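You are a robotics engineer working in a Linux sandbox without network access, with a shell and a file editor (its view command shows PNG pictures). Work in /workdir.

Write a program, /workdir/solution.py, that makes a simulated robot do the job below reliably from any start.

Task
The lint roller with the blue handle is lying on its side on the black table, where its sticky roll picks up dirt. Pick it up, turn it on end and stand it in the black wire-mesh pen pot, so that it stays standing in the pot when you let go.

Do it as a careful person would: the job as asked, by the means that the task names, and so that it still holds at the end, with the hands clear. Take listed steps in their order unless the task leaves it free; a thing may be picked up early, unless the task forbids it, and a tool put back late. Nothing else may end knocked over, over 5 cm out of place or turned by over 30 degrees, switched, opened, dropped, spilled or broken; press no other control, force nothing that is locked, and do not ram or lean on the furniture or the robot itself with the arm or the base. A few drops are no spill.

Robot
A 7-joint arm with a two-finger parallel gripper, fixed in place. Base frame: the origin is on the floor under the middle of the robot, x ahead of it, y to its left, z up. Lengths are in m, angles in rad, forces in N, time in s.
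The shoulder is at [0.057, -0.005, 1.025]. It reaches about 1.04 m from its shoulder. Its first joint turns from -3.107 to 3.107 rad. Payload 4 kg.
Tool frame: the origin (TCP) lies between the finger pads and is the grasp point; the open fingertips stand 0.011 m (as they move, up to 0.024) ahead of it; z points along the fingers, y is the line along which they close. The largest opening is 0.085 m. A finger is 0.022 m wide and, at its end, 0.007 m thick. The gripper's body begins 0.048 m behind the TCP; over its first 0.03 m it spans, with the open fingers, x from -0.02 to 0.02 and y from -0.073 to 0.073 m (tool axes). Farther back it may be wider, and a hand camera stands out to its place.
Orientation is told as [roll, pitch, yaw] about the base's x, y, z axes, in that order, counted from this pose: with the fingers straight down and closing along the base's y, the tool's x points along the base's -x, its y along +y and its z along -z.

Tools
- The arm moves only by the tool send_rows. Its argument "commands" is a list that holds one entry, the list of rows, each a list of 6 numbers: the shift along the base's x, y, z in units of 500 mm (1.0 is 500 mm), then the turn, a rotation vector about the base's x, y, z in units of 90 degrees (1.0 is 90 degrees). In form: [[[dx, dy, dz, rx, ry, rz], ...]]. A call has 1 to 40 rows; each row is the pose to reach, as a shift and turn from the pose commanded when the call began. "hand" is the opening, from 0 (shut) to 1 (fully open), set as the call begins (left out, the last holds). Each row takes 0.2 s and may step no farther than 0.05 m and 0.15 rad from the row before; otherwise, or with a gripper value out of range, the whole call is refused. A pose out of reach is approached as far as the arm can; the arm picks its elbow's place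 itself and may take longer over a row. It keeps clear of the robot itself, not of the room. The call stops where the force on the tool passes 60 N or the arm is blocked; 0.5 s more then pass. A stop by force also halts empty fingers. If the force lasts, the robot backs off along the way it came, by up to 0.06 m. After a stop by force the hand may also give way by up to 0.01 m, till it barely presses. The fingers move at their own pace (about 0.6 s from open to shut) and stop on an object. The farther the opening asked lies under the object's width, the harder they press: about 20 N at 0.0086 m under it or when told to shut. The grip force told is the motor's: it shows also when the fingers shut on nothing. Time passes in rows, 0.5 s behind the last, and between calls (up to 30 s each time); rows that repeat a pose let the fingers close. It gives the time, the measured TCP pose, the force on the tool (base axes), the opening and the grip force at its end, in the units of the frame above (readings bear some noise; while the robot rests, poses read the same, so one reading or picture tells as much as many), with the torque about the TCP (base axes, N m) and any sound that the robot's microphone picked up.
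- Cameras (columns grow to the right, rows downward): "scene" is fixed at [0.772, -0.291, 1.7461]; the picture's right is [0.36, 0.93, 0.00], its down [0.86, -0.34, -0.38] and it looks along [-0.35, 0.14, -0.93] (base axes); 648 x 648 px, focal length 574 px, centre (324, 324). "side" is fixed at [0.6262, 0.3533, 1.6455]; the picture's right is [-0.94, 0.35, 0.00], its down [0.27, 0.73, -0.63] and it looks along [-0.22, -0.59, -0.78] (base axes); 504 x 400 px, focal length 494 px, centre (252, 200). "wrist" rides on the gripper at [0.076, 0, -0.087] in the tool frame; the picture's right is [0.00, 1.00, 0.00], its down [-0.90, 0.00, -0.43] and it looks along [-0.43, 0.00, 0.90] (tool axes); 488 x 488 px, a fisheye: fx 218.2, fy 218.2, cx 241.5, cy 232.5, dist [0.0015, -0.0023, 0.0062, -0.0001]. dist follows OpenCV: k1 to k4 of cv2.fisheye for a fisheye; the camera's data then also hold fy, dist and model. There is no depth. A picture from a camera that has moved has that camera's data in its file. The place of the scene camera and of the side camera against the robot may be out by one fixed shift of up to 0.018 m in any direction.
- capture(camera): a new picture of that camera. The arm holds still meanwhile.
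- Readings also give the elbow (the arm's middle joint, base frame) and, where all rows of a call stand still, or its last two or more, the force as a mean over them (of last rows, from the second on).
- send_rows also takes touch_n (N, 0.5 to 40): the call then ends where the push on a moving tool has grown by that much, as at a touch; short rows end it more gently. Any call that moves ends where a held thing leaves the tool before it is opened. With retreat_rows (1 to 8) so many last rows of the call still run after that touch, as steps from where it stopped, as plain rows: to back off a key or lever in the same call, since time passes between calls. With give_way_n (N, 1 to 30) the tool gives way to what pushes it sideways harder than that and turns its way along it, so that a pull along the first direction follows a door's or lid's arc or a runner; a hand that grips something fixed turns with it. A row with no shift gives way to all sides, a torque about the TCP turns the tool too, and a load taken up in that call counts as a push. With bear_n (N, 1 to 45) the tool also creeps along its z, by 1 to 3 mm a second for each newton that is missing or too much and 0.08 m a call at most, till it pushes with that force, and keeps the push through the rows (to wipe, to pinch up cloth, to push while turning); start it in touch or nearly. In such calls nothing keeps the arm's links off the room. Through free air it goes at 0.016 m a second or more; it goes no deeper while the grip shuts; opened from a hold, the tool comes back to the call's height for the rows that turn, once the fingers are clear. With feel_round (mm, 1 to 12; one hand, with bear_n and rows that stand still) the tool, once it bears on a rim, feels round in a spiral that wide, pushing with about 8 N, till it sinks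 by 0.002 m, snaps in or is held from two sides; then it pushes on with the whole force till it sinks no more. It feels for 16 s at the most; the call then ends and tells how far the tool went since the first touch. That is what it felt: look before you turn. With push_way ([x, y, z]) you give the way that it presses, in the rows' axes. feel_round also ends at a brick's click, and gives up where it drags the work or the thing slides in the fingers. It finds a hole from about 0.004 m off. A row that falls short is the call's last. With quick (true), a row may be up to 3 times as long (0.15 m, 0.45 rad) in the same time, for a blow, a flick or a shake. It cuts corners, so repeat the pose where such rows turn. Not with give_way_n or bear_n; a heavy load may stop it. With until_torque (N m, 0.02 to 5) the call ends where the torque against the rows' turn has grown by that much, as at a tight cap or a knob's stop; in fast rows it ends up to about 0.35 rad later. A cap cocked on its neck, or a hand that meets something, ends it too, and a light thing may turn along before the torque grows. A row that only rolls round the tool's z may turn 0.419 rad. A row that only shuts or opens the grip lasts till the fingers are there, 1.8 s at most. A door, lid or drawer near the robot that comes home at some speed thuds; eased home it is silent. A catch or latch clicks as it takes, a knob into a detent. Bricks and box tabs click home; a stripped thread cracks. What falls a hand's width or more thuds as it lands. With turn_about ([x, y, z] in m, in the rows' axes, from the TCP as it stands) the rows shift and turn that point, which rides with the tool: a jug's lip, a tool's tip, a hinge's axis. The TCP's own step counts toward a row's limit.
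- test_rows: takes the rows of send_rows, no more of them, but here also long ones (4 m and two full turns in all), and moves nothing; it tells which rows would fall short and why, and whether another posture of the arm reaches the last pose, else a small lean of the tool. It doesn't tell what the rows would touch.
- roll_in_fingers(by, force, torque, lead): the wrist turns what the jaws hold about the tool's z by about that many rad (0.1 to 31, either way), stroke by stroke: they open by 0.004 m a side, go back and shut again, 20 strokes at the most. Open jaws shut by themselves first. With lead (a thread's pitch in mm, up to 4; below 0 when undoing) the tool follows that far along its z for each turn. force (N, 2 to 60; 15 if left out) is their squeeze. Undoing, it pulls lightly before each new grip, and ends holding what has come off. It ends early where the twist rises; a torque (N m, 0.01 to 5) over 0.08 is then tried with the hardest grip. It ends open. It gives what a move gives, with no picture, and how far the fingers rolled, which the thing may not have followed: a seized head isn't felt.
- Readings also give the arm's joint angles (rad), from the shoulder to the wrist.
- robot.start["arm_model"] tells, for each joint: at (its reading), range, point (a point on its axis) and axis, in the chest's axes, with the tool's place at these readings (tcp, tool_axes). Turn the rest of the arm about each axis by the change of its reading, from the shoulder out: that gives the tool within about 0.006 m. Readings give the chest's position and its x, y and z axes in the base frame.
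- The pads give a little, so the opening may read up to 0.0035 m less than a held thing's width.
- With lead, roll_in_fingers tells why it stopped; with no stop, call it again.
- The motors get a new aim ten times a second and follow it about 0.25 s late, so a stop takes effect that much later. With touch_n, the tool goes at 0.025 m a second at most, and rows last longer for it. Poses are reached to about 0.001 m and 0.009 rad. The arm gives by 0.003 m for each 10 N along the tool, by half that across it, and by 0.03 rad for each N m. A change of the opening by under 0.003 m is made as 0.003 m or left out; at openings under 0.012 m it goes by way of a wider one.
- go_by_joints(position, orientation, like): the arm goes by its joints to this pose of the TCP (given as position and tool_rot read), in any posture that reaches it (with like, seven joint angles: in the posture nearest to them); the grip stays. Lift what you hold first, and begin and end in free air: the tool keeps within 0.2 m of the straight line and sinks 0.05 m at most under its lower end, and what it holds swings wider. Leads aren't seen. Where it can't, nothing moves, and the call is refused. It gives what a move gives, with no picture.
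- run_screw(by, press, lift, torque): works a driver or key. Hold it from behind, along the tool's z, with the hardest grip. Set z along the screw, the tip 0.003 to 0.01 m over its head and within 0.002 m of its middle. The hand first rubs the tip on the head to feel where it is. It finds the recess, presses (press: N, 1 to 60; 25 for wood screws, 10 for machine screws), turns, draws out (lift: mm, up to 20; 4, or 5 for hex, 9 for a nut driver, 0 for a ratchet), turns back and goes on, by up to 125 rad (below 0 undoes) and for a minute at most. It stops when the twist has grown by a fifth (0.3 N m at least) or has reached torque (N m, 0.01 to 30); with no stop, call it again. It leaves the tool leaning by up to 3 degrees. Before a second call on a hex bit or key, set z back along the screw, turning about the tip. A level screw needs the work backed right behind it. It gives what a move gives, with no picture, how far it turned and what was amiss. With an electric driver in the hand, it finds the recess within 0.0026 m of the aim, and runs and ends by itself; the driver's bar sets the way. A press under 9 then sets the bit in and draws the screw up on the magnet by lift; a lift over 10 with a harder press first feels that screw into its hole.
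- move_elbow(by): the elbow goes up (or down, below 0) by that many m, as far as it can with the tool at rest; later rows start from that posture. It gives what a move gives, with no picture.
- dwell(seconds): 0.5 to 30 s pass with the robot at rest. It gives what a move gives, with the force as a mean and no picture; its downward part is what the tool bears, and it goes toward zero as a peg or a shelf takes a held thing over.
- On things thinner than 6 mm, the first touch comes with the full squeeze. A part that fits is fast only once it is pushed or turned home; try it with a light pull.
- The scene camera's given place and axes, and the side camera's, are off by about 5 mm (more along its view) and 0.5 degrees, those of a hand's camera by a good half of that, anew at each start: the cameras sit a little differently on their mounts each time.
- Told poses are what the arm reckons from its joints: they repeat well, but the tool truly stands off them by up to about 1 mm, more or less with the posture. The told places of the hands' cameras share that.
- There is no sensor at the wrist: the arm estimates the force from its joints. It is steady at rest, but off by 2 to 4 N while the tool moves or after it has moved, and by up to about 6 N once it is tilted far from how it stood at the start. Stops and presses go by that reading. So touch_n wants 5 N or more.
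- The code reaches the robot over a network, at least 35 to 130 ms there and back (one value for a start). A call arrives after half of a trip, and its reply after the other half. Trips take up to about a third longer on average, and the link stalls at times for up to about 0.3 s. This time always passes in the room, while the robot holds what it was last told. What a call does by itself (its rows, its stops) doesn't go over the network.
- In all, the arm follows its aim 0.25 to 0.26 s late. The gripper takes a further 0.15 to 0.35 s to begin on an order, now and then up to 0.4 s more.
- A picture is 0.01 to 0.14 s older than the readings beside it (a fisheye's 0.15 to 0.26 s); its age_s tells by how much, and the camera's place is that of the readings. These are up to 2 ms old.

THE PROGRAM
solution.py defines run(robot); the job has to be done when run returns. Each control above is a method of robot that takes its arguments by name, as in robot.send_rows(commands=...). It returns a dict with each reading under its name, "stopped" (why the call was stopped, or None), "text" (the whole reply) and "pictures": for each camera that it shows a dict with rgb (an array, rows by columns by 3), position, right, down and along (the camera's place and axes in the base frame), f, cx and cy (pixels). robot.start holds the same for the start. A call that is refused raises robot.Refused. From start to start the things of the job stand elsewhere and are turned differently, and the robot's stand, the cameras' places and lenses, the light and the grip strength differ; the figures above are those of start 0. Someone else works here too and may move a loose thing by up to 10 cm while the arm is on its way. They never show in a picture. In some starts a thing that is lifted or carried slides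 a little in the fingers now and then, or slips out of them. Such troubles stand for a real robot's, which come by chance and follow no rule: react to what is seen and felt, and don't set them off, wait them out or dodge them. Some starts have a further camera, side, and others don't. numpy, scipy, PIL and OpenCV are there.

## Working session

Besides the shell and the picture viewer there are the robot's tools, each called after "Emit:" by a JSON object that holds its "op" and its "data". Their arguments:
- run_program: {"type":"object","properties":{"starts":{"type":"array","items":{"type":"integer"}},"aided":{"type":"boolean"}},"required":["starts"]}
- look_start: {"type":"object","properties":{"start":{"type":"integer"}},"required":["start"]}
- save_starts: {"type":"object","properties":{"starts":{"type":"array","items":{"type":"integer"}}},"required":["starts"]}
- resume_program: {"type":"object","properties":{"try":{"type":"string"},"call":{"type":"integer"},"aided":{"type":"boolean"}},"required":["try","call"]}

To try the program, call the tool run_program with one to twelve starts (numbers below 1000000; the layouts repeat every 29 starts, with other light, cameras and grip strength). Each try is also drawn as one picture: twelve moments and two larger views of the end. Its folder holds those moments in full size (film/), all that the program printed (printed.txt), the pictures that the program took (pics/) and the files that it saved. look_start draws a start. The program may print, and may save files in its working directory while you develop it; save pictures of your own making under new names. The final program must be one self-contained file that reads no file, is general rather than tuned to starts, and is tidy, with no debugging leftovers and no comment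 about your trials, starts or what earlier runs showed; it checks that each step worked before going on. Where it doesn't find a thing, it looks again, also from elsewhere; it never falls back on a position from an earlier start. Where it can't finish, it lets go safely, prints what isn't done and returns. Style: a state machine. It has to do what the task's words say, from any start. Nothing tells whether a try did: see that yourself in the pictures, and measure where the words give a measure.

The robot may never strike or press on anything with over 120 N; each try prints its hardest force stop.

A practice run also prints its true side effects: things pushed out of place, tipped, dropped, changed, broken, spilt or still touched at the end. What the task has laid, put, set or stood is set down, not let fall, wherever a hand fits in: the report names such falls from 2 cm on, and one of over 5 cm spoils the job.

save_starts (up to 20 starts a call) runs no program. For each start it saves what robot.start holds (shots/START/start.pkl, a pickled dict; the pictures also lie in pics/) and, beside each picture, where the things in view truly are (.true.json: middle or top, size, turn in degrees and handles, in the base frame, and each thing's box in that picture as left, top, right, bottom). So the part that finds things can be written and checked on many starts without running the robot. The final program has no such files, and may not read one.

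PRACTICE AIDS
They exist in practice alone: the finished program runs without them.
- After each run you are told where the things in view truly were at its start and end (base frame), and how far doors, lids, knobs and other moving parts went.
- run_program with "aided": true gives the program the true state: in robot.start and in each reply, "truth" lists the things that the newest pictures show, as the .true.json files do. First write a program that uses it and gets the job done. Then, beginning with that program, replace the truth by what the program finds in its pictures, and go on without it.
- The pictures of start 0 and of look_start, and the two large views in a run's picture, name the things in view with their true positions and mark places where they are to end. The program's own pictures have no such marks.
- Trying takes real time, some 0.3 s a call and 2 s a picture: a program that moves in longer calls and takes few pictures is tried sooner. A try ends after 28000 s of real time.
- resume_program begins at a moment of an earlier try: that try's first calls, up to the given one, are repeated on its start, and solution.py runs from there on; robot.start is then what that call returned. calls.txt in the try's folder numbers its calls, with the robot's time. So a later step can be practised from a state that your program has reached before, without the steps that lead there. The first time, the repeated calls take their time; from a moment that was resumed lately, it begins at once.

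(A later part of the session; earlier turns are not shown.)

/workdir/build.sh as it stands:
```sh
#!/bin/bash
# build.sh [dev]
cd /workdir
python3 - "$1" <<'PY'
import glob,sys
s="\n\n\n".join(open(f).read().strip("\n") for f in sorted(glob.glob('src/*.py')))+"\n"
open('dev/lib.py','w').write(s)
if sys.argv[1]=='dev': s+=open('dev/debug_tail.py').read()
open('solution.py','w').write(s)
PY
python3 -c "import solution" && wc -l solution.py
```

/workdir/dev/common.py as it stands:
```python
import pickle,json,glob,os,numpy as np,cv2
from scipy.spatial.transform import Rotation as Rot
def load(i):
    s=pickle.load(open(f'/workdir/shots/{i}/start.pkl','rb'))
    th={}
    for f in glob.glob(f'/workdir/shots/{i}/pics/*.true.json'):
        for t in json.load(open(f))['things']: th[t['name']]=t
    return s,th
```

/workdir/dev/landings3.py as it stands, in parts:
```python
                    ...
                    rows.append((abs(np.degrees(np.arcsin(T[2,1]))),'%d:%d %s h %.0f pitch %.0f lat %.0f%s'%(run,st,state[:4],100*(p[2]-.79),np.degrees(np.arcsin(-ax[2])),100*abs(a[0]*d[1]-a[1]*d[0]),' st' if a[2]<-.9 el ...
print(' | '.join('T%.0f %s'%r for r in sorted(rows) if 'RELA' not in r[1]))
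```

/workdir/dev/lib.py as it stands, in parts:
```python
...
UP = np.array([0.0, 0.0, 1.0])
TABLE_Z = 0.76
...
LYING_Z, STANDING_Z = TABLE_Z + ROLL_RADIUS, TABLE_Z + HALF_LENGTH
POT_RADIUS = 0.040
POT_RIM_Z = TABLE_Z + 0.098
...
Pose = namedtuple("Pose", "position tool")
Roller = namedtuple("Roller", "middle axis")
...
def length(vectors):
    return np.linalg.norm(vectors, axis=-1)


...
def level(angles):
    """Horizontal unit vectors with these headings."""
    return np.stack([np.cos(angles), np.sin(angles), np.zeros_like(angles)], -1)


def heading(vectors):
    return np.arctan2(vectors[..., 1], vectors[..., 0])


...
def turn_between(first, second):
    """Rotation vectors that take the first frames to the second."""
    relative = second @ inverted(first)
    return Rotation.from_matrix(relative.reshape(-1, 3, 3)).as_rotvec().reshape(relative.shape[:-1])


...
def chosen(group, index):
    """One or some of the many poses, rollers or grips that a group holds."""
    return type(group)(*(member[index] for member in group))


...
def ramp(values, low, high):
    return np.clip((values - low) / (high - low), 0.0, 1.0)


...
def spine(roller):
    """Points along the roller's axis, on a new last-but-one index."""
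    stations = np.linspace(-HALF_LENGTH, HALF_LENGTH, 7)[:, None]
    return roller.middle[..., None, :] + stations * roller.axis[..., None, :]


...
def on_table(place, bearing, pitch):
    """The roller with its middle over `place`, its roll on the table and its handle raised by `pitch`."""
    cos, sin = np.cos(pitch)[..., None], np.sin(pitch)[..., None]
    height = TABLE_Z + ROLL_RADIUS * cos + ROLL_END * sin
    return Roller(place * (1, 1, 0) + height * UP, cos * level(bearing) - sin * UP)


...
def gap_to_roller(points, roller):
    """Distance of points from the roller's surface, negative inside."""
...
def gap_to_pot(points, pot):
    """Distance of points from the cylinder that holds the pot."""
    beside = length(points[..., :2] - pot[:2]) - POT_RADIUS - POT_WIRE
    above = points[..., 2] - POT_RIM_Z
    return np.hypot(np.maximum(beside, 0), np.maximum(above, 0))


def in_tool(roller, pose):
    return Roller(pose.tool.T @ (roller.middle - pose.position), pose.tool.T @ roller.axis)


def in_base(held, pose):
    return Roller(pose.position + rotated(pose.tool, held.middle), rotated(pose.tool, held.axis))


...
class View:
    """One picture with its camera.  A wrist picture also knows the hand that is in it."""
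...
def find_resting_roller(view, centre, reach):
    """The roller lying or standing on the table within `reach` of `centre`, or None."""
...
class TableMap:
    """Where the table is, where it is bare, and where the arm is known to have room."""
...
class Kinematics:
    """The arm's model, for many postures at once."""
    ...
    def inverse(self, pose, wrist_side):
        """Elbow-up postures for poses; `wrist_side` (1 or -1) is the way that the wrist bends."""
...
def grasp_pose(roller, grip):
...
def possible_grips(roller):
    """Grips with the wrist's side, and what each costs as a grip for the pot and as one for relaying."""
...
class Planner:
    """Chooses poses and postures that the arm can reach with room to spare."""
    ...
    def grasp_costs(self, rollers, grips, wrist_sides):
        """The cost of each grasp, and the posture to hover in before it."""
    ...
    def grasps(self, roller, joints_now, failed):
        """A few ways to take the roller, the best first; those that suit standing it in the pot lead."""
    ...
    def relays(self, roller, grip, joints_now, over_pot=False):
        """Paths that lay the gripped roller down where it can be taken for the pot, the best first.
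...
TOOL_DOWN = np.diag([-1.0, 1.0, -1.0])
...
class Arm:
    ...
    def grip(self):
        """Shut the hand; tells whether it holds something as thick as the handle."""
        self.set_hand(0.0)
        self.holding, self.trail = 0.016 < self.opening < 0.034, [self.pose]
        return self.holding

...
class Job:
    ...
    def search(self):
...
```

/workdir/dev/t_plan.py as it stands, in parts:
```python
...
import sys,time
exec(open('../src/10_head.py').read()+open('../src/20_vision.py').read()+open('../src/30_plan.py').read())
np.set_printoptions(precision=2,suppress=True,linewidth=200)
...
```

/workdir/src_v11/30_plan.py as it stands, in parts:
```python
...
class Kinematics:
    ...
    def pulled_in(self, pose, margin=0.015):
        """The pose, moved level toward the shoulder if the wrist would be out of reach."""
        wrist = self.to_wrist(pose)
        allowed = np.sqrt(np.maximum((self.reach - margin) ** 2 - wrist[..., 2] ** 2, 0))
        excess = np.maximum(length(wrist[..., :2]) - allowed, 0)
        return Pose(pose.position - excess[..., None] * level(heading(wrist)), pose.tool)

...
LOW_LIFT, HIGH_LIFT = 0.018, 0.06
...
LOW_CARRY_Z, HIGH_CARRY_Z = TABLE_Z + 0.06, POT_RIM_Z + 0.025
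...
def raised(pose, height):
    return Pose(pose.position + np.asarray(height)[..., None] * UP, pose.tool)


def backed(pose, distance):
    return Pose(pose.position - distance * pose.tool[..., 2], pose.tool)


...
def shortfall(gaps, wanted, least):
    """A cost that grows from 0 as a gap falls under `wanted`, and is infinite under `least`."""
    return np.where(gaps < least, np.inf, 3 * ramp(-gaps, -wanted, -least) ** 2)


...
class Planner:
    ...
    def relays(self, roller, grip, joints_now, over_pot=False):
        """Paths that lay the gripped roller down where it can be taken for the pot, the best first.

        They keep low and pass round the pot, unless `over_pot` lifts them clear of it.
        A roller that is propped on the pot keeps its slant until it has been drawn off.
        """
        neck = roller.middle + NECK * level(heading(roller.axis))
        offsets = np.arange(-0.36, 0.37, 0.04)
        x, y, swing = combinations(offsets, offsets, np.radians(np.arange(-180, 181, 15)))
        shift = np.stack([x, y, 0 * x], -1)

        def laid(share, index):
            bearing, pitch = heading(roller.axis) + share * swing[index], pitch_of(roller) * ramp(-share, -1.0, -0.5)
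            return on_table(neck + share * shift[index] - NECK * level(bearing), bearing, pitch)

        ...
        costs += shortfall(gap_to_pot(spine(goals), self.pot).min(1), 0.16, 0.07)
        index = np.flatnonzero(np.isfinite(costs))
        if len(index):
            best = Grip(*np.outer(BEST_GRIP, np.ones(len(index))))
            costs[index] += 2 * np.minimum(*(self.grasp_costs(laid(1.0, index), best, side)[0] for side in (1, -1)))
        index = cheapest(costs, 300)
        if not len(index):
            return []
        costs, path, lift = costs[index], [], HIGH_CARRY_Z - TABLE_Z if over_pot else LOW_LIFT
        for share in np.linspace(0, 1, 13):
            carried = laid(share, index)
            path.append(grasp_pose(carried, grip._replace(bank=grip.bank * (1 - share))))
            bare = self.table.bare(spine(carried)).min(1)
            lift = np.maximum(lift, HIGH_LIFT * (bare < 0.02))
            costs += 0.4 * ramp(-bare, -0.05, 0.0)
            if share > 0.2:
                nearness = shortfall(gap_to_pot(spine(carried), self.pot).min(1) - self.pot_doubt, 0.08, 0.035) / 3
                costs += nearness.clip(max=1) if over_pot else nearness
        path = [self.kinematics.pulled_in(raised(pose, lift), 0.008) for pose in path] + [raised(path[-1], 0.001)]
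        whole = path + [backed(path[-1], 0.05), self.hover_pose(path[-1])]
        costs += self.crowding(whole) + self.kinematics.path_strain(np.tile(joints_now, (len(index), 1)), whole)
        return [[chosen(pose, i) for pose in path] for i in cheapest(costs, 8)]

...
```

View /tmp/s382.png

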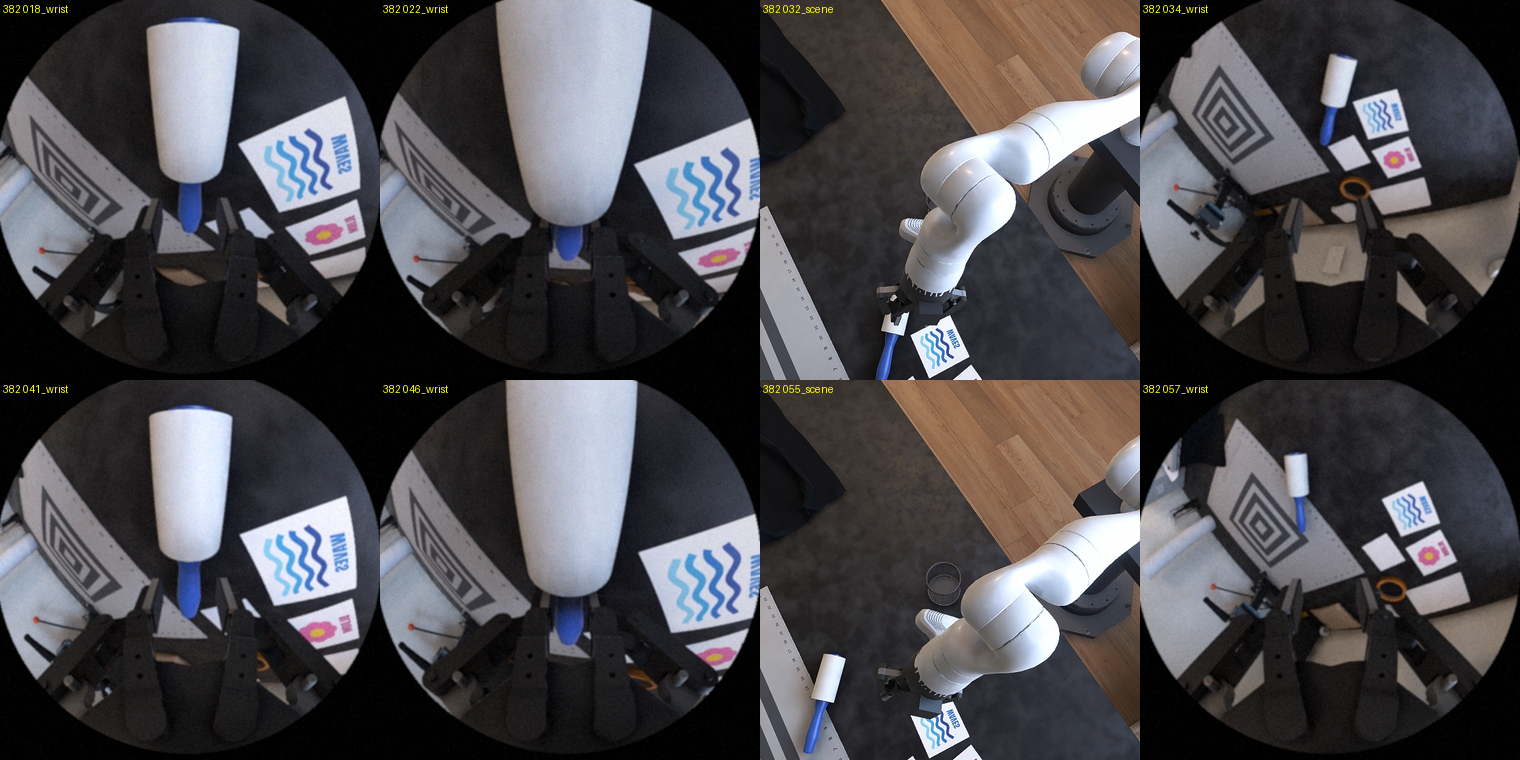

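```bash
cd /workdir/dev && sed "s/if 'RELA' not in r\[1\]/if 'RELA' in r[1] or 'LAY' in r[1]/" landings3.py > landings4.py && python landings4.py | tr '|' '\n'; cat > t_far.py <<'EOF'
from common import *
exec(open('lib.py').read())
for i in range(29):
    s,th=load(i); K=Kinematics(s); P=Planner(K)
    t=th['lint roller']; a=np.radians(t['turn'] if 'turn' in t else 0)
    views=[View(c,p) for c,p in s['pictures'].items() if c!='wrist']
    r=next(x for x in (find_resting_roller(v,np.array(t['centre']),.15) for v in views) if x is not None)
    r=Roller(np.array(t['centre']),r.axis)
    hand=Pose(np.array(s['position']),Rot.from_euler('xyz',s['tool_rot']).as_matrix()@TOOL_DOWN)
    views.append(View('wrist',s['pictures']['wrist'],hand,.085))
    P.pot=np.array([*th['pen pot']['centre'][:2],TABLE_Z]); P.pot_doubt=.006; P.table=TableMap(views,r,P.pot,hand)
    g=next(P.grasps(r,np.array(s['joint angles']),[]))
    o='%2d dist %.3f lean %4.0f bank %4.0f face %2d pot %d'%(i,length((r.middle-K.shoulder)[:2]),*np.degrees(g.grip[:2]),g.grip.facing,g.for_pot)
    if not g.for_pot:
        j=K.inverse(chosen(grasp_pose(r,g.grip),None),np.sign(g.joints[5]))[0]
        p=(P.relays(r,g.grip,j) or P.relays(r,g.grip,j,True))[0]
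        o+=' lift %.3f shift %.2f bare %.2f'%(p[0].position[2]-grasp_pose(r,g.grip).position[2],length(p[-1].position-p[0].position),P.table.bare(spine(r)).min())
    print(o)
EOF
time python t_far.py
```

```text
T1 16:240 RELA h 2 pitch 34 lat 3 
 T7 24:295 RELA h 7 pitch 54 lat 3 
 T10 20:252 RELA h 2 pitch 48 lat 4 
 T16 28:322 RELA h 7 pitch 33 lat 14 
 T17 20:269 RELA h 2 pitch 33 lat 4
 0 dist 0.711 lean   35 bank    0 face  1 pot 1
 1 dist 0.760 lean   25 bank   15 face  1 pot 1
 2 dist 0.755 lean  -15 bank   -5 face -1 pot 0 lift 0.018 shift 0.16 bare 0.11
 3 dist 0.667 lean    0 bank  -20 face  1 pot 0 lift 0.018 shift 0.16 bare 0.02
 4 dist 0.765 lean    0 bank  -10 face -1 pot 0 lift 0.060 shift 0.38 bare 0.02
 5 dist 0.843 lean  -20 bank   20 face  1 pot 0 lift 0.060 shift 0.29 bare 0.04
 6 dist 0.705 lean   35 bank    0 face  1 pot 1
 7 dist 0.809 lean    0 bank  -20 face -1 pot 0 lift 0.018 shift 0.16 bare 0.07
 8 dist 0.808 lean    0 bank   20 face  1 pot 0 lift 0.018 shift 0.12 bare 0.05
 9 dist 0.728 lean   35 bank    0 face  1 pot 1
10 dist 0.642 lean   25 bank  -15 face  1 pot 1
11 dist 0.791 lean  -15 bank   10 face  1 pot 0 lift 0.018 shift 0.16 bare 0.08
12 dist 0.706 lean  -15 bank    0 face -1 pot 0 lift 0.018 shift 0.17 bare 0.13
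13 dist 0.839 lean   35 bank    0 face  1 pot 1
14 dist 0.720 lean   35 bank    0 face  1 pot 1
15 dist 0.689 lean   35 bank  -15 face  1 pot 1
16 dist 0.717 lean  -15 bank    0 face -1 pot 0 lift 0.018 shift 0.20 bare 0.07
17 dist 0.630 lean   35 bank    0 face  1 pot 1
18 dist 0.722 lean   35 bank   -5 face  1 pot 1
19 dist 0.713 lean   -5 bank    0 face  1 pot 0 lift 0.018 shift 0.08 bare 0.15
20 dist 0.801 lean  -15 bank  -15 face  1 pot 0 lift 0.018 shift 0.34 bare 0.09
21 dist 0.692 lean  -15 bank    0 face -1 pot 0 lift 0.018 shift 0.08 bare 0.12
22 dist 0.808 lean    0 bank   20 face  1 pot 0 lift 0.018 shift 0.14 bare 0.14
23 dist 0.716 lean   35 bank    0 face  1 pot 1
24 dist 0.558 lean  -15 bank    0 face -1 pot 0 lift 0.018 shift 0.04 bare 0.02
25 dist 0.680 lean   35 bank  -10 face  1 pot 1
26 dist 0.737 lean   35 bank    0 face  1 pot 1
27 dist 0.704 lean  -15 bank    5 face -1 pot 0 lift 0.018 shift 0.22 bare 0.17
28 dist 0.759 lean  -15 bank    0 face  1 pot 0 lift 0.018 shift 0.16 bare 0.10
real	0m20.090s
user	0m20.156s
sys	0m0.084s
```

```bash
cd /workdir/dev && cat > t_moved.py <<'EOF'
import glob,re,numpy as np
vec=lambda s:np.array([float(x) for x in s.split()])
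n=0
for f in sorted(glob.glob('../runs/0*/trace.txt')):
    pts=[]
    for l in open(f):
        if re.match(r'^(RELAY|LIFT)',l): break
        m=re.search(r'find_(?:resting|lying)_roller \w+ \[([^\]]*)\] \[([^\]]*)\]',l)
        if m: pts.append(vec(m.group(1)))
    if len(pts)>1:
        n+=1; d=pts[-1]-pts[0]
        if np.linalg.norm(d)>.03: print(f[8:-10],pts[0][:2],pts[-1][:2],'moved %.3f'%np.linalg.norm(d),'dist %.2f -> %.2f'%tuple(np.hypot(p[0]-.06,p[1]) for p in (pts[0],pts[-1])))
print(n)
EOF
python t_moved.py; cat > t_env.py <<'EOF'
from common import *
exec(open('lib.py').read())
s,th=load(382); K=Kinematics(s); P=Planner(K)
print('axis vs outward:  farthest middle with a grasp')
for a in range(0,181,20):
    best=None
    for d in np.arange(.8,1.12,.01):
        r=Roller(np.array([.06+d,0,LYING_Z]),level(np.radians(a)))
        g,w,pc,rc=possible_grips(r); c,_=P.grasp_costs(r,g,w); c=c+rc
        if np.isinf(c.min()): break
        best=(d,chosen(g,c.argmin()))
    print(a,'%.2f'%best[0],np.degrees(best[1][:2]).round(),best[1][2:])
EOF
python t_env.py
```

```text
195
axis vs outward:  farthest middle with a grasp
0 1.01 [40.  0.] (np.float64(1.0), np.float64(0.06))
20 1.03 [ 40. -20.] (np.float64(1.0), np.float64(0.06))
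40 1.00 [ 35. -25.] (np.float64(1.0), np.float64(0.06))
60 0.99 [ 10. -45.] (np.float64(1.0), np.float64(0.06))
80 0.97 [  5. -45.] (np.float64(-1.0), np.float64(0.06))
100 0.95 [ -5. -45.] (np.float64(-1.0), np.float64(0.0))
120 0.93 [-10. -45.] (np.float64(-1.0), np.float64(0.0))
140 0.91 [-30. -30.] (np.float64(-1.0), np.float64(0.0))
160 0.91 [-45. -15.] (np.float64(-1.0), np.float64(0.0))
180 0.90 [-45.   0.] (np.float64(-1.0), np.float64(0.0))
```

```bash
cd /workdir && python - <<'EOF'
p='src/30_plan.py'; s=open(p).read()
a=s.index("        costs, path, lift = costs[index], [], HIGH_CARRY_Z - TABLE_Z if over_pot else LOW_LIFT")
b=s.index("        whole = path + [backed(path[-1], 0.05)")
new='''        shares = np.linspace(0, 1, 13)
        carried, banks = [laid(share, index) for share in shares], grip.bank * (1 - shares)
        bare = np.array([self.table.bare(spine(each)).min(1) for each in carried])
        high = ndimage.minimum_filter1d(bare, 3, axis=0) < 0.02
        lifts = np.maximum(np.where(high, HIGH_LIFT, LOW_LIFT), over_pot * (HIGH_CARRY_Z - TABLE_Z))
        costs = costs[index] + 0.4 * ramp(-bare, -0.05, 0.0).sum(0) + 4 * np.abs(banks) @ high
        for each in carried[3:]:
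            nearness = shortfall(gap_to_pot(spine(each), self.pot).min(1) - self.pot_doubt, 0.08, 0.035) / 3
            costs += nearness.clip(max=1) if over_pot else nearness
        path = [grasp_pose(each, grip._replace(bank=bank)) for each, bank in zip(carried, banks)]
        path = ([self.kinematics.pulled_in(raised(pose, lift), 0.008) for pose, lift in zip(path, lifts)]
                + [raised(path[-1], 0.001)])
'''
s=s[:a]+new+s[b:]
s=s.replace('''        They keep low and pass round the pot, unless `over_pot` lifts them clear of it.
''','''        They pass round the pot, unless `over_pot` lifts them clear of it.  They rise only to pass other
        things, and rather not while the hand is banked: a roller that fell then would roll out of reach.
''')
open(p,'w').write(s)
EOF
./build.sh && cd dev && ls ../shots | sort -n | tr '\n' ' ' | cut -c1-900; cat > t_far2.py <<'EOF'
from common import *
import sys
exec(open(sys.argv[1]).read())
ids=sorted((int(x) for x in os.listdir('../shots')),key=lambda i:(i%29,i))
for i in ids:
    if i%29 not in (3,4,5,7,8,11,20,22): continue
    s,th=load(i); K=Kinematics(s); P=Planner(K)
    t=th['lint roller']
    views=[View(c,p) for c,p in s['pictures'].items() if c!='wrist']
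    r=next((x for x in (find_resting_roller(v,np.array(t['centre']),.15) for v in views) if x is not None),None)
    if r is None: continue
    r=Roller(np.array(t['centre']),r.axis)
    hand=Pose(np.array(s['position']),Rot.from_euler('xyz',s['tool_rot']).as_matrix()@TOOL_DOWN)
    views.append(View('wrist',s['pictures']['wrist'],hand,.085))
    P.pot=np.array([*th['pen pot']['centre'][:2],TABLE_Z]); P.pot_doubt=.006; P.table=TableMap(views,r,P.pot,hand)
    g=next(P.grasps(r,np.array(s['joint angles']),[]))
    o='%2d %4d lean %4.0f bank %4.0f'%(i%29,i,*np.degrees(g.grip[:2]))
    if not g.for_pot:
        j=K.inverse(chosen(grasp_pose(r,g.grip),None),np.sign(g.joints[5]))[0]
        p=(P.relays(r,g.grip,j) or P.relays(r,g.grip,j,True))[0]; z0=grasp_pose(r,g.grip).position[2]
        o+=' '+''.join('H' if q.position[2]-z0>.04 else '_' for q in p[:-1])+' shift %s swing %.0f'%((p[-1].position-p[0].position)[:2].round(2),np.degrees(length(turn_between(p[0].tool,p[-1].tool))))
    print(o)
EOF
echo; (python t_far2.py ../final_043.py > /tmp/a.txt & python t_far2.py lib.py > /tmp/b.txt; wait); paste /tmp/a.txt <(cut -c9- /tmp/b.txt) | column -t -s$'\t'
```

```text
1509 solution.py
0 1 2 3 4 5 6 7 8 9 10 11 12 13 14 15 16 17 18 19 20 21 22 23 24 25 26 27 28 29 30 31 32 33 34 35 36 37 38 39 377 382 
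bash: column: command not found
```

```bash
paste /tmp/a.txt <(cut -c9- /tmp/b.txt)
```

```text
 3    3 lean    0 bank  -20 _____________ shift [-0.16 -0.04] swing 25	lean    0 bank  -20 _____________ shift [-0.16 -0.04] swing 25
 3   32 lean  -10 bank  -25 HHHHHHHHHHHHH shift [-0.15 -0.04] swing 29	lean  -10 bank  -25 HH___________ shift [-0.15 -0.04] swing 29
 4    4 lean    0 bank  -10 HHHHHHHHHHHHH shift [-0.12 -0.36] swing 61	lean    0 bank  -10 _____________ shift [-0.12 -0.36] swing 76
 4   33 lean    0 bank  -10 HHHHHHHHHHHHH shift [-0.12 -0.36] swing 76	lean    0 bank  -10 HH___________ shift [-0.12 -0.36] swing 105
 5    5 lean  -20 bank   20 HHHHHHHHHHHHH shift [-0.28  0.04] swing 92	lean  -20 bank   20 ___HHHHHHHH__ shift [-0.2  -0.08] swing 77
 5   34 lean  -20 bank   20 HHHHHHHHHHHHH shift [-0.32  0.04] swing 92	lean  -20 bank   20 HHHHHHHH_____ shift [-0.32  0.04] swing 92
 5  382 lean  -20 bank   20 HHHHHHHHHHHHH shift [-0.24  0.04] swing 77	lean  -20 bank   20 _HHHHHHHHH___ shift [-0.24  0.04] swing 77
 7    7 lean    0 bank  -20 _____________ shift [-0.16  0.  ] swing 36	lean    0 bank  -20 _____________ shift [-0.16  0.  ] swing 36
 7   36 lean    0 bank  -20 _____________ shift [-0.16  0.  ] swing 36	lean    0 bank  -20 _____________ shift [-0.16  0.  ] swing 36
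 8    8 lean    0 bank   20 _____________ shift [-0.12 -0.  ] swing 49	lean    0 bank   20 _____________ shift [-0.12 -0.  ] swing 49
 8   37 lean    0 bank   20 _____________ shift [-0.16  0.04] swing 77	lean    0 bank   20 _____________ shift [-0.16  0.04] swing 77
11   11 lean  -15 bank   10 _____________ shift [-0.16 -0.04] swing 46	lean  -15 bank   10 _____________ shift [-0.16 -0.04] swing 46
20   20 lean  -15 bank  -15 _____________ shift [-0.24  0.24] swing 33	lean  -15 bank  -15 _____________ shift [-0.24  0.24] swing 33
22   22 lean    0 bank   20 _____________ shift [-0.12 -0.08] swing 25	lean    0 bank   20 _____________ shift [-0.12 -0.08] swing 25
```

```bash
cd /workdir && python - <<'EOF'
p='src/30_plan.py'; s=open(p).read()
a=s.index("        shares = np.linspace(0, 1, 13)\n        carried, banks")
b=s.index("        whole = path + [backed(path[-1], 0.05)")
new='''        held, shares = in_tool(roller, grasp_pose(roller, grip)), np.linspace(0, 1, 13)
        banks = grip.bank * ramp(-shares, -0.5, 0.0)
        path = [grasp_pose(laid(share, index), grip._replace(bank=bank)) for share, bank in zip(shares, banks)]
        spines = np.array([spine(in_base(held, self.kinematics.pulled_in(pose, 0.008))) for pose in path])
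        bare = self.table.bare(spines).min(-1)
        passing = ndimage.minimum_filter1d(bare, 3, axis=0) < 0.02
        lifts = LOW_LIFT + (HIGH_LIFT - LOW_LIFT) * passing * ramp(-np.abs(banks), -0.2, -0.1)[:, None]
        nearness = shortfall(gap_to_pot(spines[3:], self.pot).min(-1) - self.pot_doubt, 0.08, 0.035) / 3
        if over_pot:
            lifts[:], nearness = HIGH_CARRY_Z - TABLE_Z, nearness.clip(max=1)
        costs = costs[index] + nearness.sum(0) + 0.4 * ramp(-bare, -0.05, 0.0).sum(0) + 4 * np.abs(banks) @ passing
        path = ([self.kinematics.pulled_in(raised(pose, lift), 0.008) for pose, lift in zip(path, lifts)]
                + [raised(path[-1], 0.001)])
'''
s=s[:a]+new+s[b:]
s=s.replace("things, and rather not while the hand is banked: a roller that fell then would roll out of reach.","things, and never while the hand is banked: a roller that fell from there would roll out of reach.")
open(p,'w').write(s)
EOF
./build.sh && cd dev && cat > t_cov2.py <<'EOF'
from common import *
import sys
exec(open(sys.argv[1]).read())
rng=np.random.default_rng(1)
for i in (0,3,5,7,13,16,22,26):
    s,th=load(i); K=Kinematics(s); P=Planner(K); t=th['lint roller']
    views=[View(c,p) for c,p in s['pictures'].items() if c!='wrist']
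    r=next((x for x in (find_resting_roller(v,np.array(t['centre']),.15) for v in views) if x is not None),None)
    hand=Pose(np.array(s['position']),Rot.from_euler('xyz',s['tool_rot']).as_matrix()@TOOL_DOWN)
    views.append(View('wrist',s['pictures']['wrist'],hand,.085))
    P.pot=np.array([*th['pen pot']['centre'][:2],TABLE_Z]); P.pot_doubt=.006; P.table=TableMap(views,r,P.pot,hand)
    for kind in ('near','far','prop'):
        o=''
        while len(o)<(14 if kind!='prop' else 6):
            b=rng.uniform(-np.pi,np.pi)
            if kind=='near':
                q=on_table(P.pot+rng.uniform(.07,.2)*level(rng.uniform(-np.pi,np.pi)),b,0.)
                if not .028<gap_to_pot(q.middle+np.linspace(-.108,.108,30)[:,None]*q.axis,P.pot).min()<.09: continue
            elif kind=='far':
                q=on_table(K.shoulder+rng.uniform(.82,.93)*level(heading(r.middle-K.shoulder)+rng.uniform(-.25,.15)),b,0.)
            else:
                pitch=rng.uniform(.55,1.0); rim=P.pot+(POT_RIM_Z-TABLE_Z)*UP+POT_RADIUS*level(np.radians(np.arange(0,360,6)))
                for d in np.arange(.2,0,-.001):
                    q=on_table(P.pot+d*level(b),b,pitch)
                    if gap_to_roller(rim,q).min()<.002: break
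            if P.table.top(spine(q)).min()<.02: continue
            g=next(P.grasps(q,np.array(s['joint angles']),[]),None)
            if g is None: o+='-'
            elif g.for_pot: o+='P'
            else:
                j=K.inverse(chosen(grasp_pose(q,g.grip),None),np.sign(g.joints[5]))[0]
                o+='r' if P.relays(q,g.grip,j) else 'o'
        print(i,kind,o,flush=True)
EOF
(python t_far2.py lib.py > /tmp/b.txt; cat /tmp/b.txt); (timeout 540 python t_cov2.py ../final_043.py > /tmp/ca.txt & timeout 540 python t_cov2.py lib.py > /tmp/cb.txt; wait); paste /tmp/ca.txt /tmp/cb.txt
```

```text
1510 solution.py
 3    3 lean    0 bank  -20 _____________ shift [-0.16 -0.04] swing 25
 3   32 lean  -10 bank  -25 _____________ shift [-0.15 -0.04] swing 29
 4    4 lean    0 bank  -10 _____________ shift [-0.12 -0.36] swing 76
 4   33 lean    0 bank  -10 _H___________ shift [-0.12 -0.36] swing 105
 5    5 lean  -20 bank   20 ____HHHHHHH__ shift [-0.2  -0.08] swing 77
 5   34 lean  -20 bank   20 ____HHHH_____ shift [-0.32  0.04] swing 92
 5  382 lean  -20 bank   20 ____HHHHH____ shift [-0.24  0.04] swing 77
 7    7 lean    0 bank  -20 _____________ shift [-0.2  0. ] swing 25
 7   36 lean    0 bank  -20 _____________ shift [-0.2  0. ] swing 25
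 8    8 lean    0 bank   20 _____________ shift [-0.2   0.04] swing 92
 8   37 lean    0 bank   20 _____________ shift [-0.12 -0.  ] swing 63
11   11 lean  -15 bank   10 _____________ shift [-0.16 -0.04] swing 46
20   20 lean  -15 bank  -15 _____________ shift [-0.24  0.24] swing 33
22   22 lean    0 bank   20 _____________ shift [-0.24 -0.2 ] swing 20
0 near PrrPPPrPPPPPrr	0 near PrrPPPrPPPPPrr
0 far rrrrrPPrPrrrrr	0 far rrrrrPPrPrrrrr
0 prop PrPrPr	0 prop PrPrPr
3 near rPrrorPrrrrrrr	3 near rPrrorPrrrrrrr
```

```bash
cd /workdir/dev && sed -i 's/for i in (0,3,5,7,13,16,22,26):/for i in (0,5,7,13,16,22,26):/; s/            if P.table.top(spine(q)).min()<.02: continue/            if P.table.top(spine(q)).min()<.02 and rng.random()<.99: continue/' t_cov2.py && export OMP_NUM_THREADS=1 OPENBLAS_NUM_THREADS=1; (timeout 560 python t_cov2.py ../final_043.py > /tmp/ca.txt & timeout 560 python t_cov2.py lib.py > /tmp/cb.txt; wait); paste /tmp/ca.txt /tmp/cb.txt
```

```text
0 near PPPrPrrrrrPrrP	0 near PPPrPrrrrrPrrP
0 far rPPrrrrrrrrrrr	0 far rPPrrrrrrrrrrr
0 prop rrrrrr	0 prop rrrrrr
5 near PrrPrPPrPPrrPr	5 near PrrPrPPrPPrrPr
5 far PrrrrrrPrrrrrP	5 far PrrrrrrPrrrrrP
5 prop PPrrrr	5 prop PPrrrr
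7 near rrPrrPrrPrPPPr	7 near rrPrrPrrPrPPPr
7 far rrrrrrPPrrrrPr	7 far rrrrrrPPrrrrPr
7 prop rrrrPP	7 prop rrrrPP
13 near rrPrPPPPPPrPPP	13 near rrPrPPPPPPrPPP
13 far rrPrrrrrPrPrrr	13 far rrPrrrrrPrPrrr
13 prop rr-rrr	13 prop rr-rrr
16 near PoPrPrrPPPPPrr	16 near PoPrPrrPPPPPrr
16 far rrPrrrrPPrPrrr	16 far rrPrrrrPPrPrrr
16 prop PPrrrP	16 prop PPrrrP
22 near PPPrPPPrrrPPrP	22 near PPPrPPPrrrPPrP
22 far rrPPrrrrrPP-PP	22 far rrPPrrrrrPP-PP
22 prop rrrPrr	22 prop rrrPrr
26 near PrPrPPrrPrrrPP	26 near PrPrPPrrPrrrPP
26 far rrrrPrrrrPrrrr	26 far rrrrPrrrrPrrrr
26 prop PrrrrP	26 prop PrrrrP
```

```bash
cd /workdir && ./build.sh && awk 'length>120' solution.py | wc -l && cp solution.py final_045.py && rm -rf src_v12 && cp -r src src_v12 && diff final_043.py solution.py; ls runs | sed 's/.*start//' | sort -n | uniq | tail -5
```

```text
1510 solution.py
0
859c859,860
<         They keep low and pass round the pot, unless `over_pot` lifts them clear of it.
---
>         They pass round the pot, unless `over_pot` lifts them clear of it.  They rise only to pass other
>         things, and never while the hand is banked: a roller that fell from there would roll out of reach.
883,893c884,896
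<         costs, path, lift = costs[index], [], HIGH_CARRY_Z - TABLE_Z if over_pot else LOW_LIFT
<         for share in np.linspace(0, 1, 13):
<             carried = laid(share, index)
<             path.append(grasp_pose(carried, grip._replace(bank=grip.bank * (1 - share))))
<             bare = self.table.bare(spine(carried)).min(1)
<             lift = np.maximum(lift, HIGH_LIFT * (bare < 0.02))
<             costs += 0.4 * ramp(-bare, -0.05, 0.0)
<             if share > 0.2:
<                 nearness = shortfall(gap_to_pot(spine(carried), self.pot).min(1) - self.pot_doubt, 0.08, 0.035) / 3
<                 costs += nearness.clip(max=1) if over_pot else nearness
<         path = [self.kinematics.pulled_in(raised(pose, lift), 0.008) for pose in path] + [raised(path[-1], 0.001)]
---
>         held, shares = in_tool(roller, grasp_pose(roller, grip)), np.linspace(0, 1, 13)
>         banks = grip.bank * ramp(-shares, -0.5, 0.0)
>         path = [grasp_pose(laid(share, index), grip._replace(bank=bank)) for share, bank in zip(shares, banks)]
>         spines = np.array([spine(in_base(held, self.kinematics.pulled_in(pose, 0.008))) for pose in path])
>         bare = self.table.bare(spines).min(-1)
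>         passing = ndimage.minimum_filter1d(bare, 3, axis=0) < 0.02
>         lifts = LOW_LIFT + (HIGH_LIFT - LOW_LIFT) * passing * ramp(-np.abs(banks), -0.2, -0.1)[:, None]
>         nearness = shortfall(gap_to_pot(spines[3:], self.pot).min(-1) - self.pot_doubt, 0.08, 0.035) / 3
>         if over_pot:
>             lifts[:], nearness = HIGH_CARRY_Z - TABLE_Z, nearness.clip(max=1)
>         costs = costs[index] + nearness.sum(0) + 0.4 * ramp(-bare, -0.05, 0.0).sum(0) + 4 * np.abs(banks) @ passing
>         path = ([self.kinematics.pulled_in(raised(pose, lift), 0.008) for pose, lift in zip(path, lifts)]
>                 + [raised(path[-1], 0.001)])
385
386
387
388
389
```

Emit:
{"op": "run_program", "data": {"starts": [1020,1049,1078,1107,1018,1019,1022,1023,1026,1035,1037,1051]}}

```text
start 1020: the program ran to its end; ended at 108 s after 52 calls; force stops 0; side effects: none; picture: runs/045_start1020/film.png
truly, at the start (base frame, m): lint roller middle [0.894, 0.125, 0.786], turned -137.0 degrees; pen pot middle [0.641, -0.075, 0.809], turned -109.0 degrees
truly, at the end (base frame, m): lint roller middle [0.641, -0.073, 0.872], turned -9.0 degrees; pen pot middle [0.641, -0.075, 0.809], turned -109.0 degrees; sticky roll middle [0.641, -0.073, 0.818], turned to 9.2 degrees (shut 0.0, open 360.0); wave transfer middle [0.815, 0.195, 0.76], its own corners [[0.77, 0.249, 0.76], [0.761, 0.149, 0.76], [0.86, 0.141, 0.76], [0.869, 0.24, 0.76]], 100% lying open
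truly, parts that move: sticky roll turns from 0 (shut) to 360 (open) degrees: 0 at the start, 0 to 9.2 on the way, 9.2 at the end
Done: the lint roller stands in the pen pot.

start 1049: the program ran to its end; ended at 142 s after 82 calls; force stops 0; side effects: none; picture: runs/045_start1049/film.png
truly, at the start (base frame, m): lint roller middle [0.894, 0.125, 0.786], turned -137.0 degrees; pen pot middle [0.641, -0.075, 0.809], turned -109.0 degrees
truly, at the end (base frame, m): lint roller middle [0.638, -0.074, 0.872], turned 68.0 degrees; pen pot middle [0.641, -0.075, 0.809], turned -109.0 degrees; sticky roll middle [0.638, -0.074, 0.818], turned to 72.6 degrees (shut 0.0, open 360.0); wave transfer middle [0.815, 0.195, 0.76], its own corners [[0.77, 0.249, 0.76], [0.761, 0.149, 0.76], [0.86, 0.141, 0.76], [0.869, 0.24, 0.76]], 100% lying open
truly, parts that move: sticky roll turns from 0 (shut) to 360 (open) degrees: 0 at the start, -1.2 to 73 on the way, 72.6 at the end
Done: the lint roller stands in the pen pot.

start 1078: the program ran to its end; ended at 100 s after 59 calls; force stops 0; side effects: none; picture: runs/045_start1078/film.png
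truly, at the start (base frame, m): lint roller middle [0.894, 0.125, 0.786], turned -137.0 degrees; pen pot middle [0.641, -0.075, 0.809], turned -109.0 degrees
truly, at the end (base frame, m): lint roller middle [0.642, -0.072, 0.872], turned 44.0 degrees; pen pot middle [0.641, -0.075, 0.809], turned -109.0 degrees; sticky roll middle [0.642, -0.072, 0.818], turned to 2.6 degrees (shut 0.0, open 360.0)
truly, parts that move: sticky roll turns from 0 (shut) to 360 (open) degrees: 0 at the start, -0.4 to 2.6 on the way, 2.6 at the end
Done: the lint roller stands in the pen pot.

start 1107: the program ran to its end; ended at 214 s after 139 calls; force stops 0; side effects: none; picture: runs/045_start1107/film.png
truly, at the start (base frame, m): lint roller middle [0.894, 0.125, 0.786], turned -137.0 degrees; pen pot middle [0.641, -0.075, 0.809], turned -109.0 degrees
truly, at the end (base frame, m): lint roller middle [0.64, -0.075, 0.872], turned 58.0 degrees; pen pot middle [0.641, -0.075, 0.809], turned -109.0 degrees; sticky roll middle [0.64, -0.075, 0.818], turned to 141.5 degrees (shut 0.0, open 360.0); wave transfer middle [0.815, 0.195, 0.76], its own corners [[0.77, 0.249, 0.76], [0.761, 0.15, 0.76], [0.86, 0.141, 0.76], [0.869, 0.24, 0.76]], 100% lying open
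truly, parts that move: sticky roll turns from 0 (shut) to 360 (open) degrees: 0 at the start, 0 to 141.5 on the way, 141.5 at the end
Done: the lint roller stands in the pen pot.

start 1018: the program ran to its end; ended at 95 s after 56 calls; force stops 0; side effects: none; picture: runs/045_start1018/film.png
truly, at the start (base frame, m): lint roller middle [0.718, 0.111, 0.786], turned 116.0 degrees; pen pot middle [0.299, 0.227, 0.809], turned -106.0 degrees; sticky roll middle [0.694, 0.159, 0.786], turned to 0.0 degrees (shut 0.0, open 360.0); wave transfer middle [0.565, 0.345, 0.76], its own corners [[0.52, 0.399, 0.76], [0.511, 0.299, 0.76], [0.611, 0.291, 0.76], [0.619, 0.39, 0.76]], 100% lying open
truly, at the end (base frame, m): lint roller middle [0.298, 0.231, 0.872], turned 28.0 degrees; pen pot middle [0.299, 0.227, 0.809], turned -106.0 degrees; sticky roll middle [0.298, 0.231, 0.818], turned to -18.1 degrees (shut 0.0, open 360.0); wave transfer middle [0.565, 0.345, 0.76], its own corners [[0.52, 0.399, 0.76], [0.511, 0.299, 0.76], [0.611, 0.291, 0.76], [0.619, 0.39, 0.76]], 100% lying open
truly, parts that move: sticky roll turns from 0 (shut) to 360 (open) degrees: 0 at the start, -18.1 to 0 on the way, -18.1 at the end
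Done: the lint roller stands in the pen pot.

start 1019: the program ran to its end; ended at 87 s after 56 calls; force stops 0; side effects: none; picture: runs/045_start1019/film.png
truly, at the start (base frame, m): lint roller middle [0.82, 0.087, 0.786], turned 104.0 degrees; pen pot middle [0.639, -0.111, 0.809], turned 13.0 degrees
truly, at the end (base frame, m): lint roller middle [0.638, -0.111, 0.872], turned 119.0 degrees; pen pot middle [0.639, -0.111, 0.809], turned 13.0 degrees; sticky roll middle [0.638, -0.111, 0.818], turned to 2.1 degrees (shut 0.0, open 360.0); wave transfer middle [0.765, 0.145, 0.76], its own corners [[0.72, 0.199, 0.76], [0.711, 0.099, 0.76], [0.81, 0.091, 0.76], [0.819, 0.19, 0.76]], 100% lying open; flower transfer middle [0.77, 0.27, 0.76], its own corners [[0.715, 0.314, 0.76], [0.726, 0.215, 0.76], [0.825, 0.225, 0.76], [0.815, 0.325, 0.76]], 100% lying open
truly, parts that move: sticky roll turns from 0 (shut) to 360 (open) degrees: 0 at the start, 0 to 2.7 on the way, 2.1 at the end
Done: the lint roller stands in the pen pot.

start 1022: the program ran to its end; ended at 94 s after 51 calls; force stops 0; side effects: none; picture: runs/045_start1022/film.png
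truly, at the start (base frame, m): lint roller middle [0.865, -0.084, 0.786], turned 91.0 degrees; pen pot middle [0.475, -0.084, 0.809], turned -131.0 degrees
truly, at the end (base frame, m): lint roller middle [0.475, -0.084, 0.872], turned 3.0 degrees; pen pot middle [0.475, -0.084, 0.809], turned -131.0 degrees; sticky roll middle [0.475, -0.084, 0.818], turned to -1.6 degrees (shut 0.0, open 360.0); wave transfer middle [0.765, 0.145, 0.76], its own corners [[0.72, 0.199, 0.76], [0.711, 0.099, 0.76], [0.81, 0.091, 0.76], [0.819, 0.19, 0.76]], 100% lying open
truly, parts that move: sticky roll turns from 0 (shut) to 360 (open) degrees: 0 at the start, -2.6 to 0.5 on the way, -1.6 at the end
Done: the lint roller stands in the pen pot.

start 1023: the program ran to its end; ended at 101 s after 67 calls; force stops 0; side effects: none; picture: runs/045_start1023/film.png
truly, at the start (base frame, m): lint roller middle [0.865, -0.066, 0.786], turned -103.0 degrees; pen pot middle [0.65, -0.174, 0.809], turned -115.0 degrees
truly, at the end (base frame, m): lint roller middle [0.65, -0.173, 0.872], turned 9.0 degrees; pen pot middle [0.65, -0.174, 0.809], turned -115.0 degrees; sticky roll middle [0.65, -0.173, 0.818], turned to 6.6 degrees (shut 0.0, open 360.0)
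truly, parts that move: sticky roll turns from 0 (shut) to 360 (open) degrees: 0 at the start, 0 to 7.3 on the way, 6.6 at the end
Done: the lint roller stands in the pen pot.

start 1026: the program ran to its end; ended at 85 s after 51 calls; force stops 0; side effects: none; picture: runs/045_start1026/film.png
truly, at the start (base frame, m): lint roller middle [0.851, 0.014, 0.786], turned -129.0 degrees; pen pot middle [0.526, -0.065, 0.809], turned -150.0 degrees
truly, at the end (base frame, m): lint roller middle [0.526, -0.064, 0.872], turned 24.0 degrees; pen pot middle [0.526, -0.065, 0.809], turned -150.0 degrees; sticky roll middle [0.526, -0.064, 0.818], turned to 6.4 degrees (shut 0.0, open 360.0)
truly, parts that move: sticky roll turns from 0 (shut) to 360 (open) degrees: 0 at the start, 0 to 6.4 on the way, 6.4 at the end
Done: the lint roller stands in the pen pot.

start 1035: the program ran to its end; ended at 89 s after 58 calls; force stops 0; side effects: none; picture: runs/045_start1035/film.png
truly, at the start (base frame, m): lint roller middle [0.859, -0.053, 0.786], turned 131.0 degrees; pen pot middle [0.681, -0.099, 0.809], turned 130.0 degrees
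truly, at the end (base frame, m): lint roller middle [0.681, -0.098, 0.872], turned -94.0 degrees; pen pot middle [0.681, -0.099, 0.809], turned 130.0 degrees; sticky roll middle [0.681, -0.098, 0.818], turned to -3.1 degrees (shut 0.0, open 360.0); wave transfer middle [0.815, 0.195, 0.76], its own corners [[0.77, 0.249, 0.76], [0.761, 0.149, 0.76], [0.86, 0.141, 0.76], [0.869, 0.24, 0.76]], 100% lying open
truly, parts that move: sticky roll turns from 0 (shut) to 360 (open) degrees: 0 at the start, -3.1 to 0.4 on the way, -3.1 at the end
Done: the lint roller stands in the pen pot.

start 1037: the program ran to its end; ended at 85 s after 57 calls; force stops 0; side effects: none; picture: runs/045_start1037/film.png
truly, at the start (base frame, m): lint roller middle [0.859, -0.119, 0.786], turned -105.0 degrees; pen pot middle [0.591, -0.022, 0.809], turned 108.0 degrees
truly, at the end (base frame, m): lint roller middle [0.589, -0.027, 0.872], turned -110.0 degrees; pen pot middle [0.591, -0.022, 0.809], turned 108.0 degrees; sticky roll middle [0.589, -0.027, 0.818], turned to 21.8 degrees (shut 0.0, open 360.0)
truly, parts that move: sticky roll turns from 0 (shut) to 360 (open) degrees: 0 at the start, 0 to 21.8 on the way, 21.8 at the end
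Done: the lint roller stands in the pen pot.

start 1051: the program ran to its end; ended at 94 s after 54 calls; force stops 0; side effects: none; picture: runs/045_start1051/film.png
truly, at the start (base frame, m): lint roller middle [0.865, -0.084, 0.786], turned 91.0 degrees; pen pot middle [0.475, -0.084, 0.809], turned -131.0 degrees
truly, at the end (base frame, m): lint roller middle [0.474, -0.087, 0.872], turned -25.0 degrees; pen pot middle [0.475, -0.084, 0.809], turned -131.0 degrees; sticky roll middle [0.474, -0.087, 0.818], turned to -1.7 degrees (shut 0.0, open 360.0); wave transfer middle [0.765, 0.145, 0.76], its own corners [[0.72, 0.199, 0.76], [0.711, 0.1, 0.76], [0.81, 0.091, 0.76], [0.819, 0.19, 0.76]], 100% lying open
truly, parts that move: sticky roll turns from 0 (shut) to 360 (open) degrees: 0 at the start, -1.8 to 0.1 on the way, -1.7 at the end
Done: the lint roller stands in the pen pot.
```

```bash
cd /workdir && for d in runs/045_start*; do echo "$d dwell=$(grep -c dwell $d/calls.txt) lines=$(wc -l < $d/calls.txt)"; done; for s in 1049 1107 1023; do echo "== $s"; awk '{printf "%s:%s:%s ", $1,$2,substr($4,1,4)}' runs/045_start$s/calls.txt; echo; done
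```

```text
runs/045_start1018 dwell=1 lines=56
runs/045_start1019 dwell=1 lines=56
runs/045_start1020 dwell=1 lines=52
runs/045_start1022 dwell=1 lines=51
runs/045_start1023 dwell=1 lines=67
runs/045_start1026 dwell=1 lines=51
runs/045_start1035 dwell=1 lines=58
runs/045_start1037 dwell=1 lines=57
runs/045_start1049 dwell=2 lines=82
runs/045_start1051 dwell=1 lines=54
runs/045_start1078 dwell=1 lines=59
runs/045_start1107 dwell=5 lines=139
== 1049
1:8.7:go_b 2:8.7:test 3:8.8:capt 4:13.9:send 5:13.9:capt 6:19.0:send 7:19.0:capt 8:19.3:capt 9:29.1:go_b 10:29.1:test 11:29.2:capt 12:29.5:capt 13:31.7:send 14:34.0:send 15:34.0:capt 16:34.3:capt 17:37.3:send 18:39.3:send 19:39.3:capt 20:40.0:test 21:45.6:send 22:47.9:send 23:49.8:send 24:51.8:send 25:54.3:send 26:54.4:capt 27:57.4:go_b 28:57.4:test 29:57.5:capt 30:59.2:send 31:61.4:send 32:61.4:capt 33:64.4:send 34:66.3:send 35:66.3:capt 36:68.9:send 37:68.9:capt 38:69.7:test 39:74.2:send 40:75.7:send 41:77.8:send 42:79.5:send 43:81.1:send 44:83.1:dwel 45:83.2:capt 46:83.2:capt 47:83.3:capt 48:94.0:go_b 49:94.0:test 50:94.1:capt 51:95.9:send 52:98.2:send 53:98.2:capt 54:98.5:capt 55:101.5:send 56:103.6:send 57:103.7:capt 58:106.4:send 59:106.5:capt 60:107.0:capt 61:107.4:test 62:111.7:send 63:116.1:send 64:116.1:capt 65:116.6:capt 66:116.8:test 67:119.6:send 68:119.6:capt 69:120.1:test 70:121.2:send 71:121.3:capt 72:121.8:test 73:127.4:send 74:127.4:capt 75:129.3:send 76:132.3:send 77:132.3:capt 78:135.2:send 79:138.2:send 80:140.1:send 81:141.7:dwel 82:141.7:capt 
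== 1107
1:5.7:go_b 2:5.7:test 3:5.8:capt 4:10.9:send 5:11.0:capt 6:16.1:send 7:16.2:capt 8:16.5:capt 9:18.9:send 10:21.1:send 11:21.1:capt 12:21.4:capt 13:24.3:send 14:26.3:send 15:26.4:capt 16:27.0:test 17:31.4:send 18:35.8:send 19:37.7:send 20:39.7:send 21:41.7:send 22:44.2:send 23:44.3:capt 24:48.6:go_b 25:48.7:test 26:48.8:capt 27:50.6:send 28:52.8:send 29:52.9:capt 30:53.1:capt 31:56.0:send 32:58.1:send 33:58.2:capt 34:60.5:send 35:60.5:capt 36:61.3:test 37:66.3:send 38:68.2:send 39:70.0:send 40:72.2:send 41:74.2:dwel 42:74.3:capt 43:74.4:capt 44:74.5:capt 45:80.3:go_b 46:80.4:test 47:80.5:capt 48:82.2:send 49:84.4:send 50:84.5:capt 51:84.8:capt 52:87.7:send 53:89.8:send 54:89.9:capt 55:92.4:send 56:94.4:send 57:96.1:send 58:98.7:send 59:100.8:dwel 60:100.9:capt 61:101.0:capt 62:101.0:capt 63:105.8:go_b 64:105.9:test 65:105.9:capt 66:107.7:send 67:109.9:send 68:110.0:capt 69:110.2:capt 70:113.1:send 71:115.1:send 72:115.2:capt 73:118.0:send 74:118.1:capt 75:118.9:test 76:123.3:send 77:127.4:send 78:129.4:send 79:131.2:send 80:133.3:send 81:135.3:dwel 82:135.4:capt 83:135.5:capt 84:135.6:capt 85:138.9:go_b 86:139.0:test 87:139.0:capt 88:142.2:send 89:145.2:send 90:145.2:capt 91:149.6:send 92:151.8:send 93:151.8:capt 94:154.2:send 95:154.3:capt 96:155.0:test 97:156.8:send 98:156.8:capt 99:157.4:test 100:159.0:send 101:161.2:send 102:163.1:send 103:164.5:send 104:166.6:dwel 105:166.7:capt 106:166.8:capt 107:166.8:capt 108:170.3:go_b 109:170.4:test 110:170.5:capt 111:173.9:send 112:176.1:send 113:176.1:capt 114:180.5:send 115:182.5:send 116:182.5:capt 117:185.3:send 118:185.4:capt 119:186.2:test 120:188.1:send 121:188.2:capt 122:188.8:capt 123:189.0:test 124:191.8:send 125:191.8:capt 126:192.4:test 127:193.7:send 128:193.8:capt 129:194.3:test 130:199.7:send 131:199.8:capt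 132:201.7:send 133:204.3:send 134:204.4:capt 135:207.4:send 136:210.4:send 137:212.3:send 138:213.9:dwel 139:214.0:capt 
== 1023
1:5.7:go_b 2:5.7:test 3:5.8:capt 4:10.9:send 5:10.9:capt 6:16.0:send 7:16.1:capt 8:16.4:capt 9:16.5:capt 10:17.9:go_b 11:17.9:test 12:18.0:capt 13:18.3:capt 14:18.4:capt 15:20.7:send 16:22.8:send 17:22.9:capt 18:23.1:capt 19:26.2:send 20:28.4:send 21:28.4:capt 22:29.1:test 23:35.8:send 24:38.0:send 25:40.0:send 26:41.9:send 27:44.5:send 28:44.6:capt 29:49.4:go_b 30:49.4:test 31:49.5:capt 32:50.8:go_b 33:50.8:test 34:50.9:capt 35:52.7:send 36:54.9:send 37:54.9:capt 38:55.2:capt 39:58.2:send 40:60.2:send 41:60.3:capt 42:62.5:send 43:62.5:capt 44:63.3:test 45:68.1:send 46:72.8:send 47:72.9:capt 48:73.5:capt 49:73.7:test 50:77.5:send 51:77.5:capt 52:78.0:test 53:79.2:send 54:79.3:capt 55:79.8:test 56:83.8:send 57:83.8:capt 58:87.0:send 59:87.0:capt 60:89.0:send 61:91.7:send 62:91.8:capt 63:94.8:send 64:97.7:send 65:99.7:send 66:101.2:dwel 67:101.3:capt 
```

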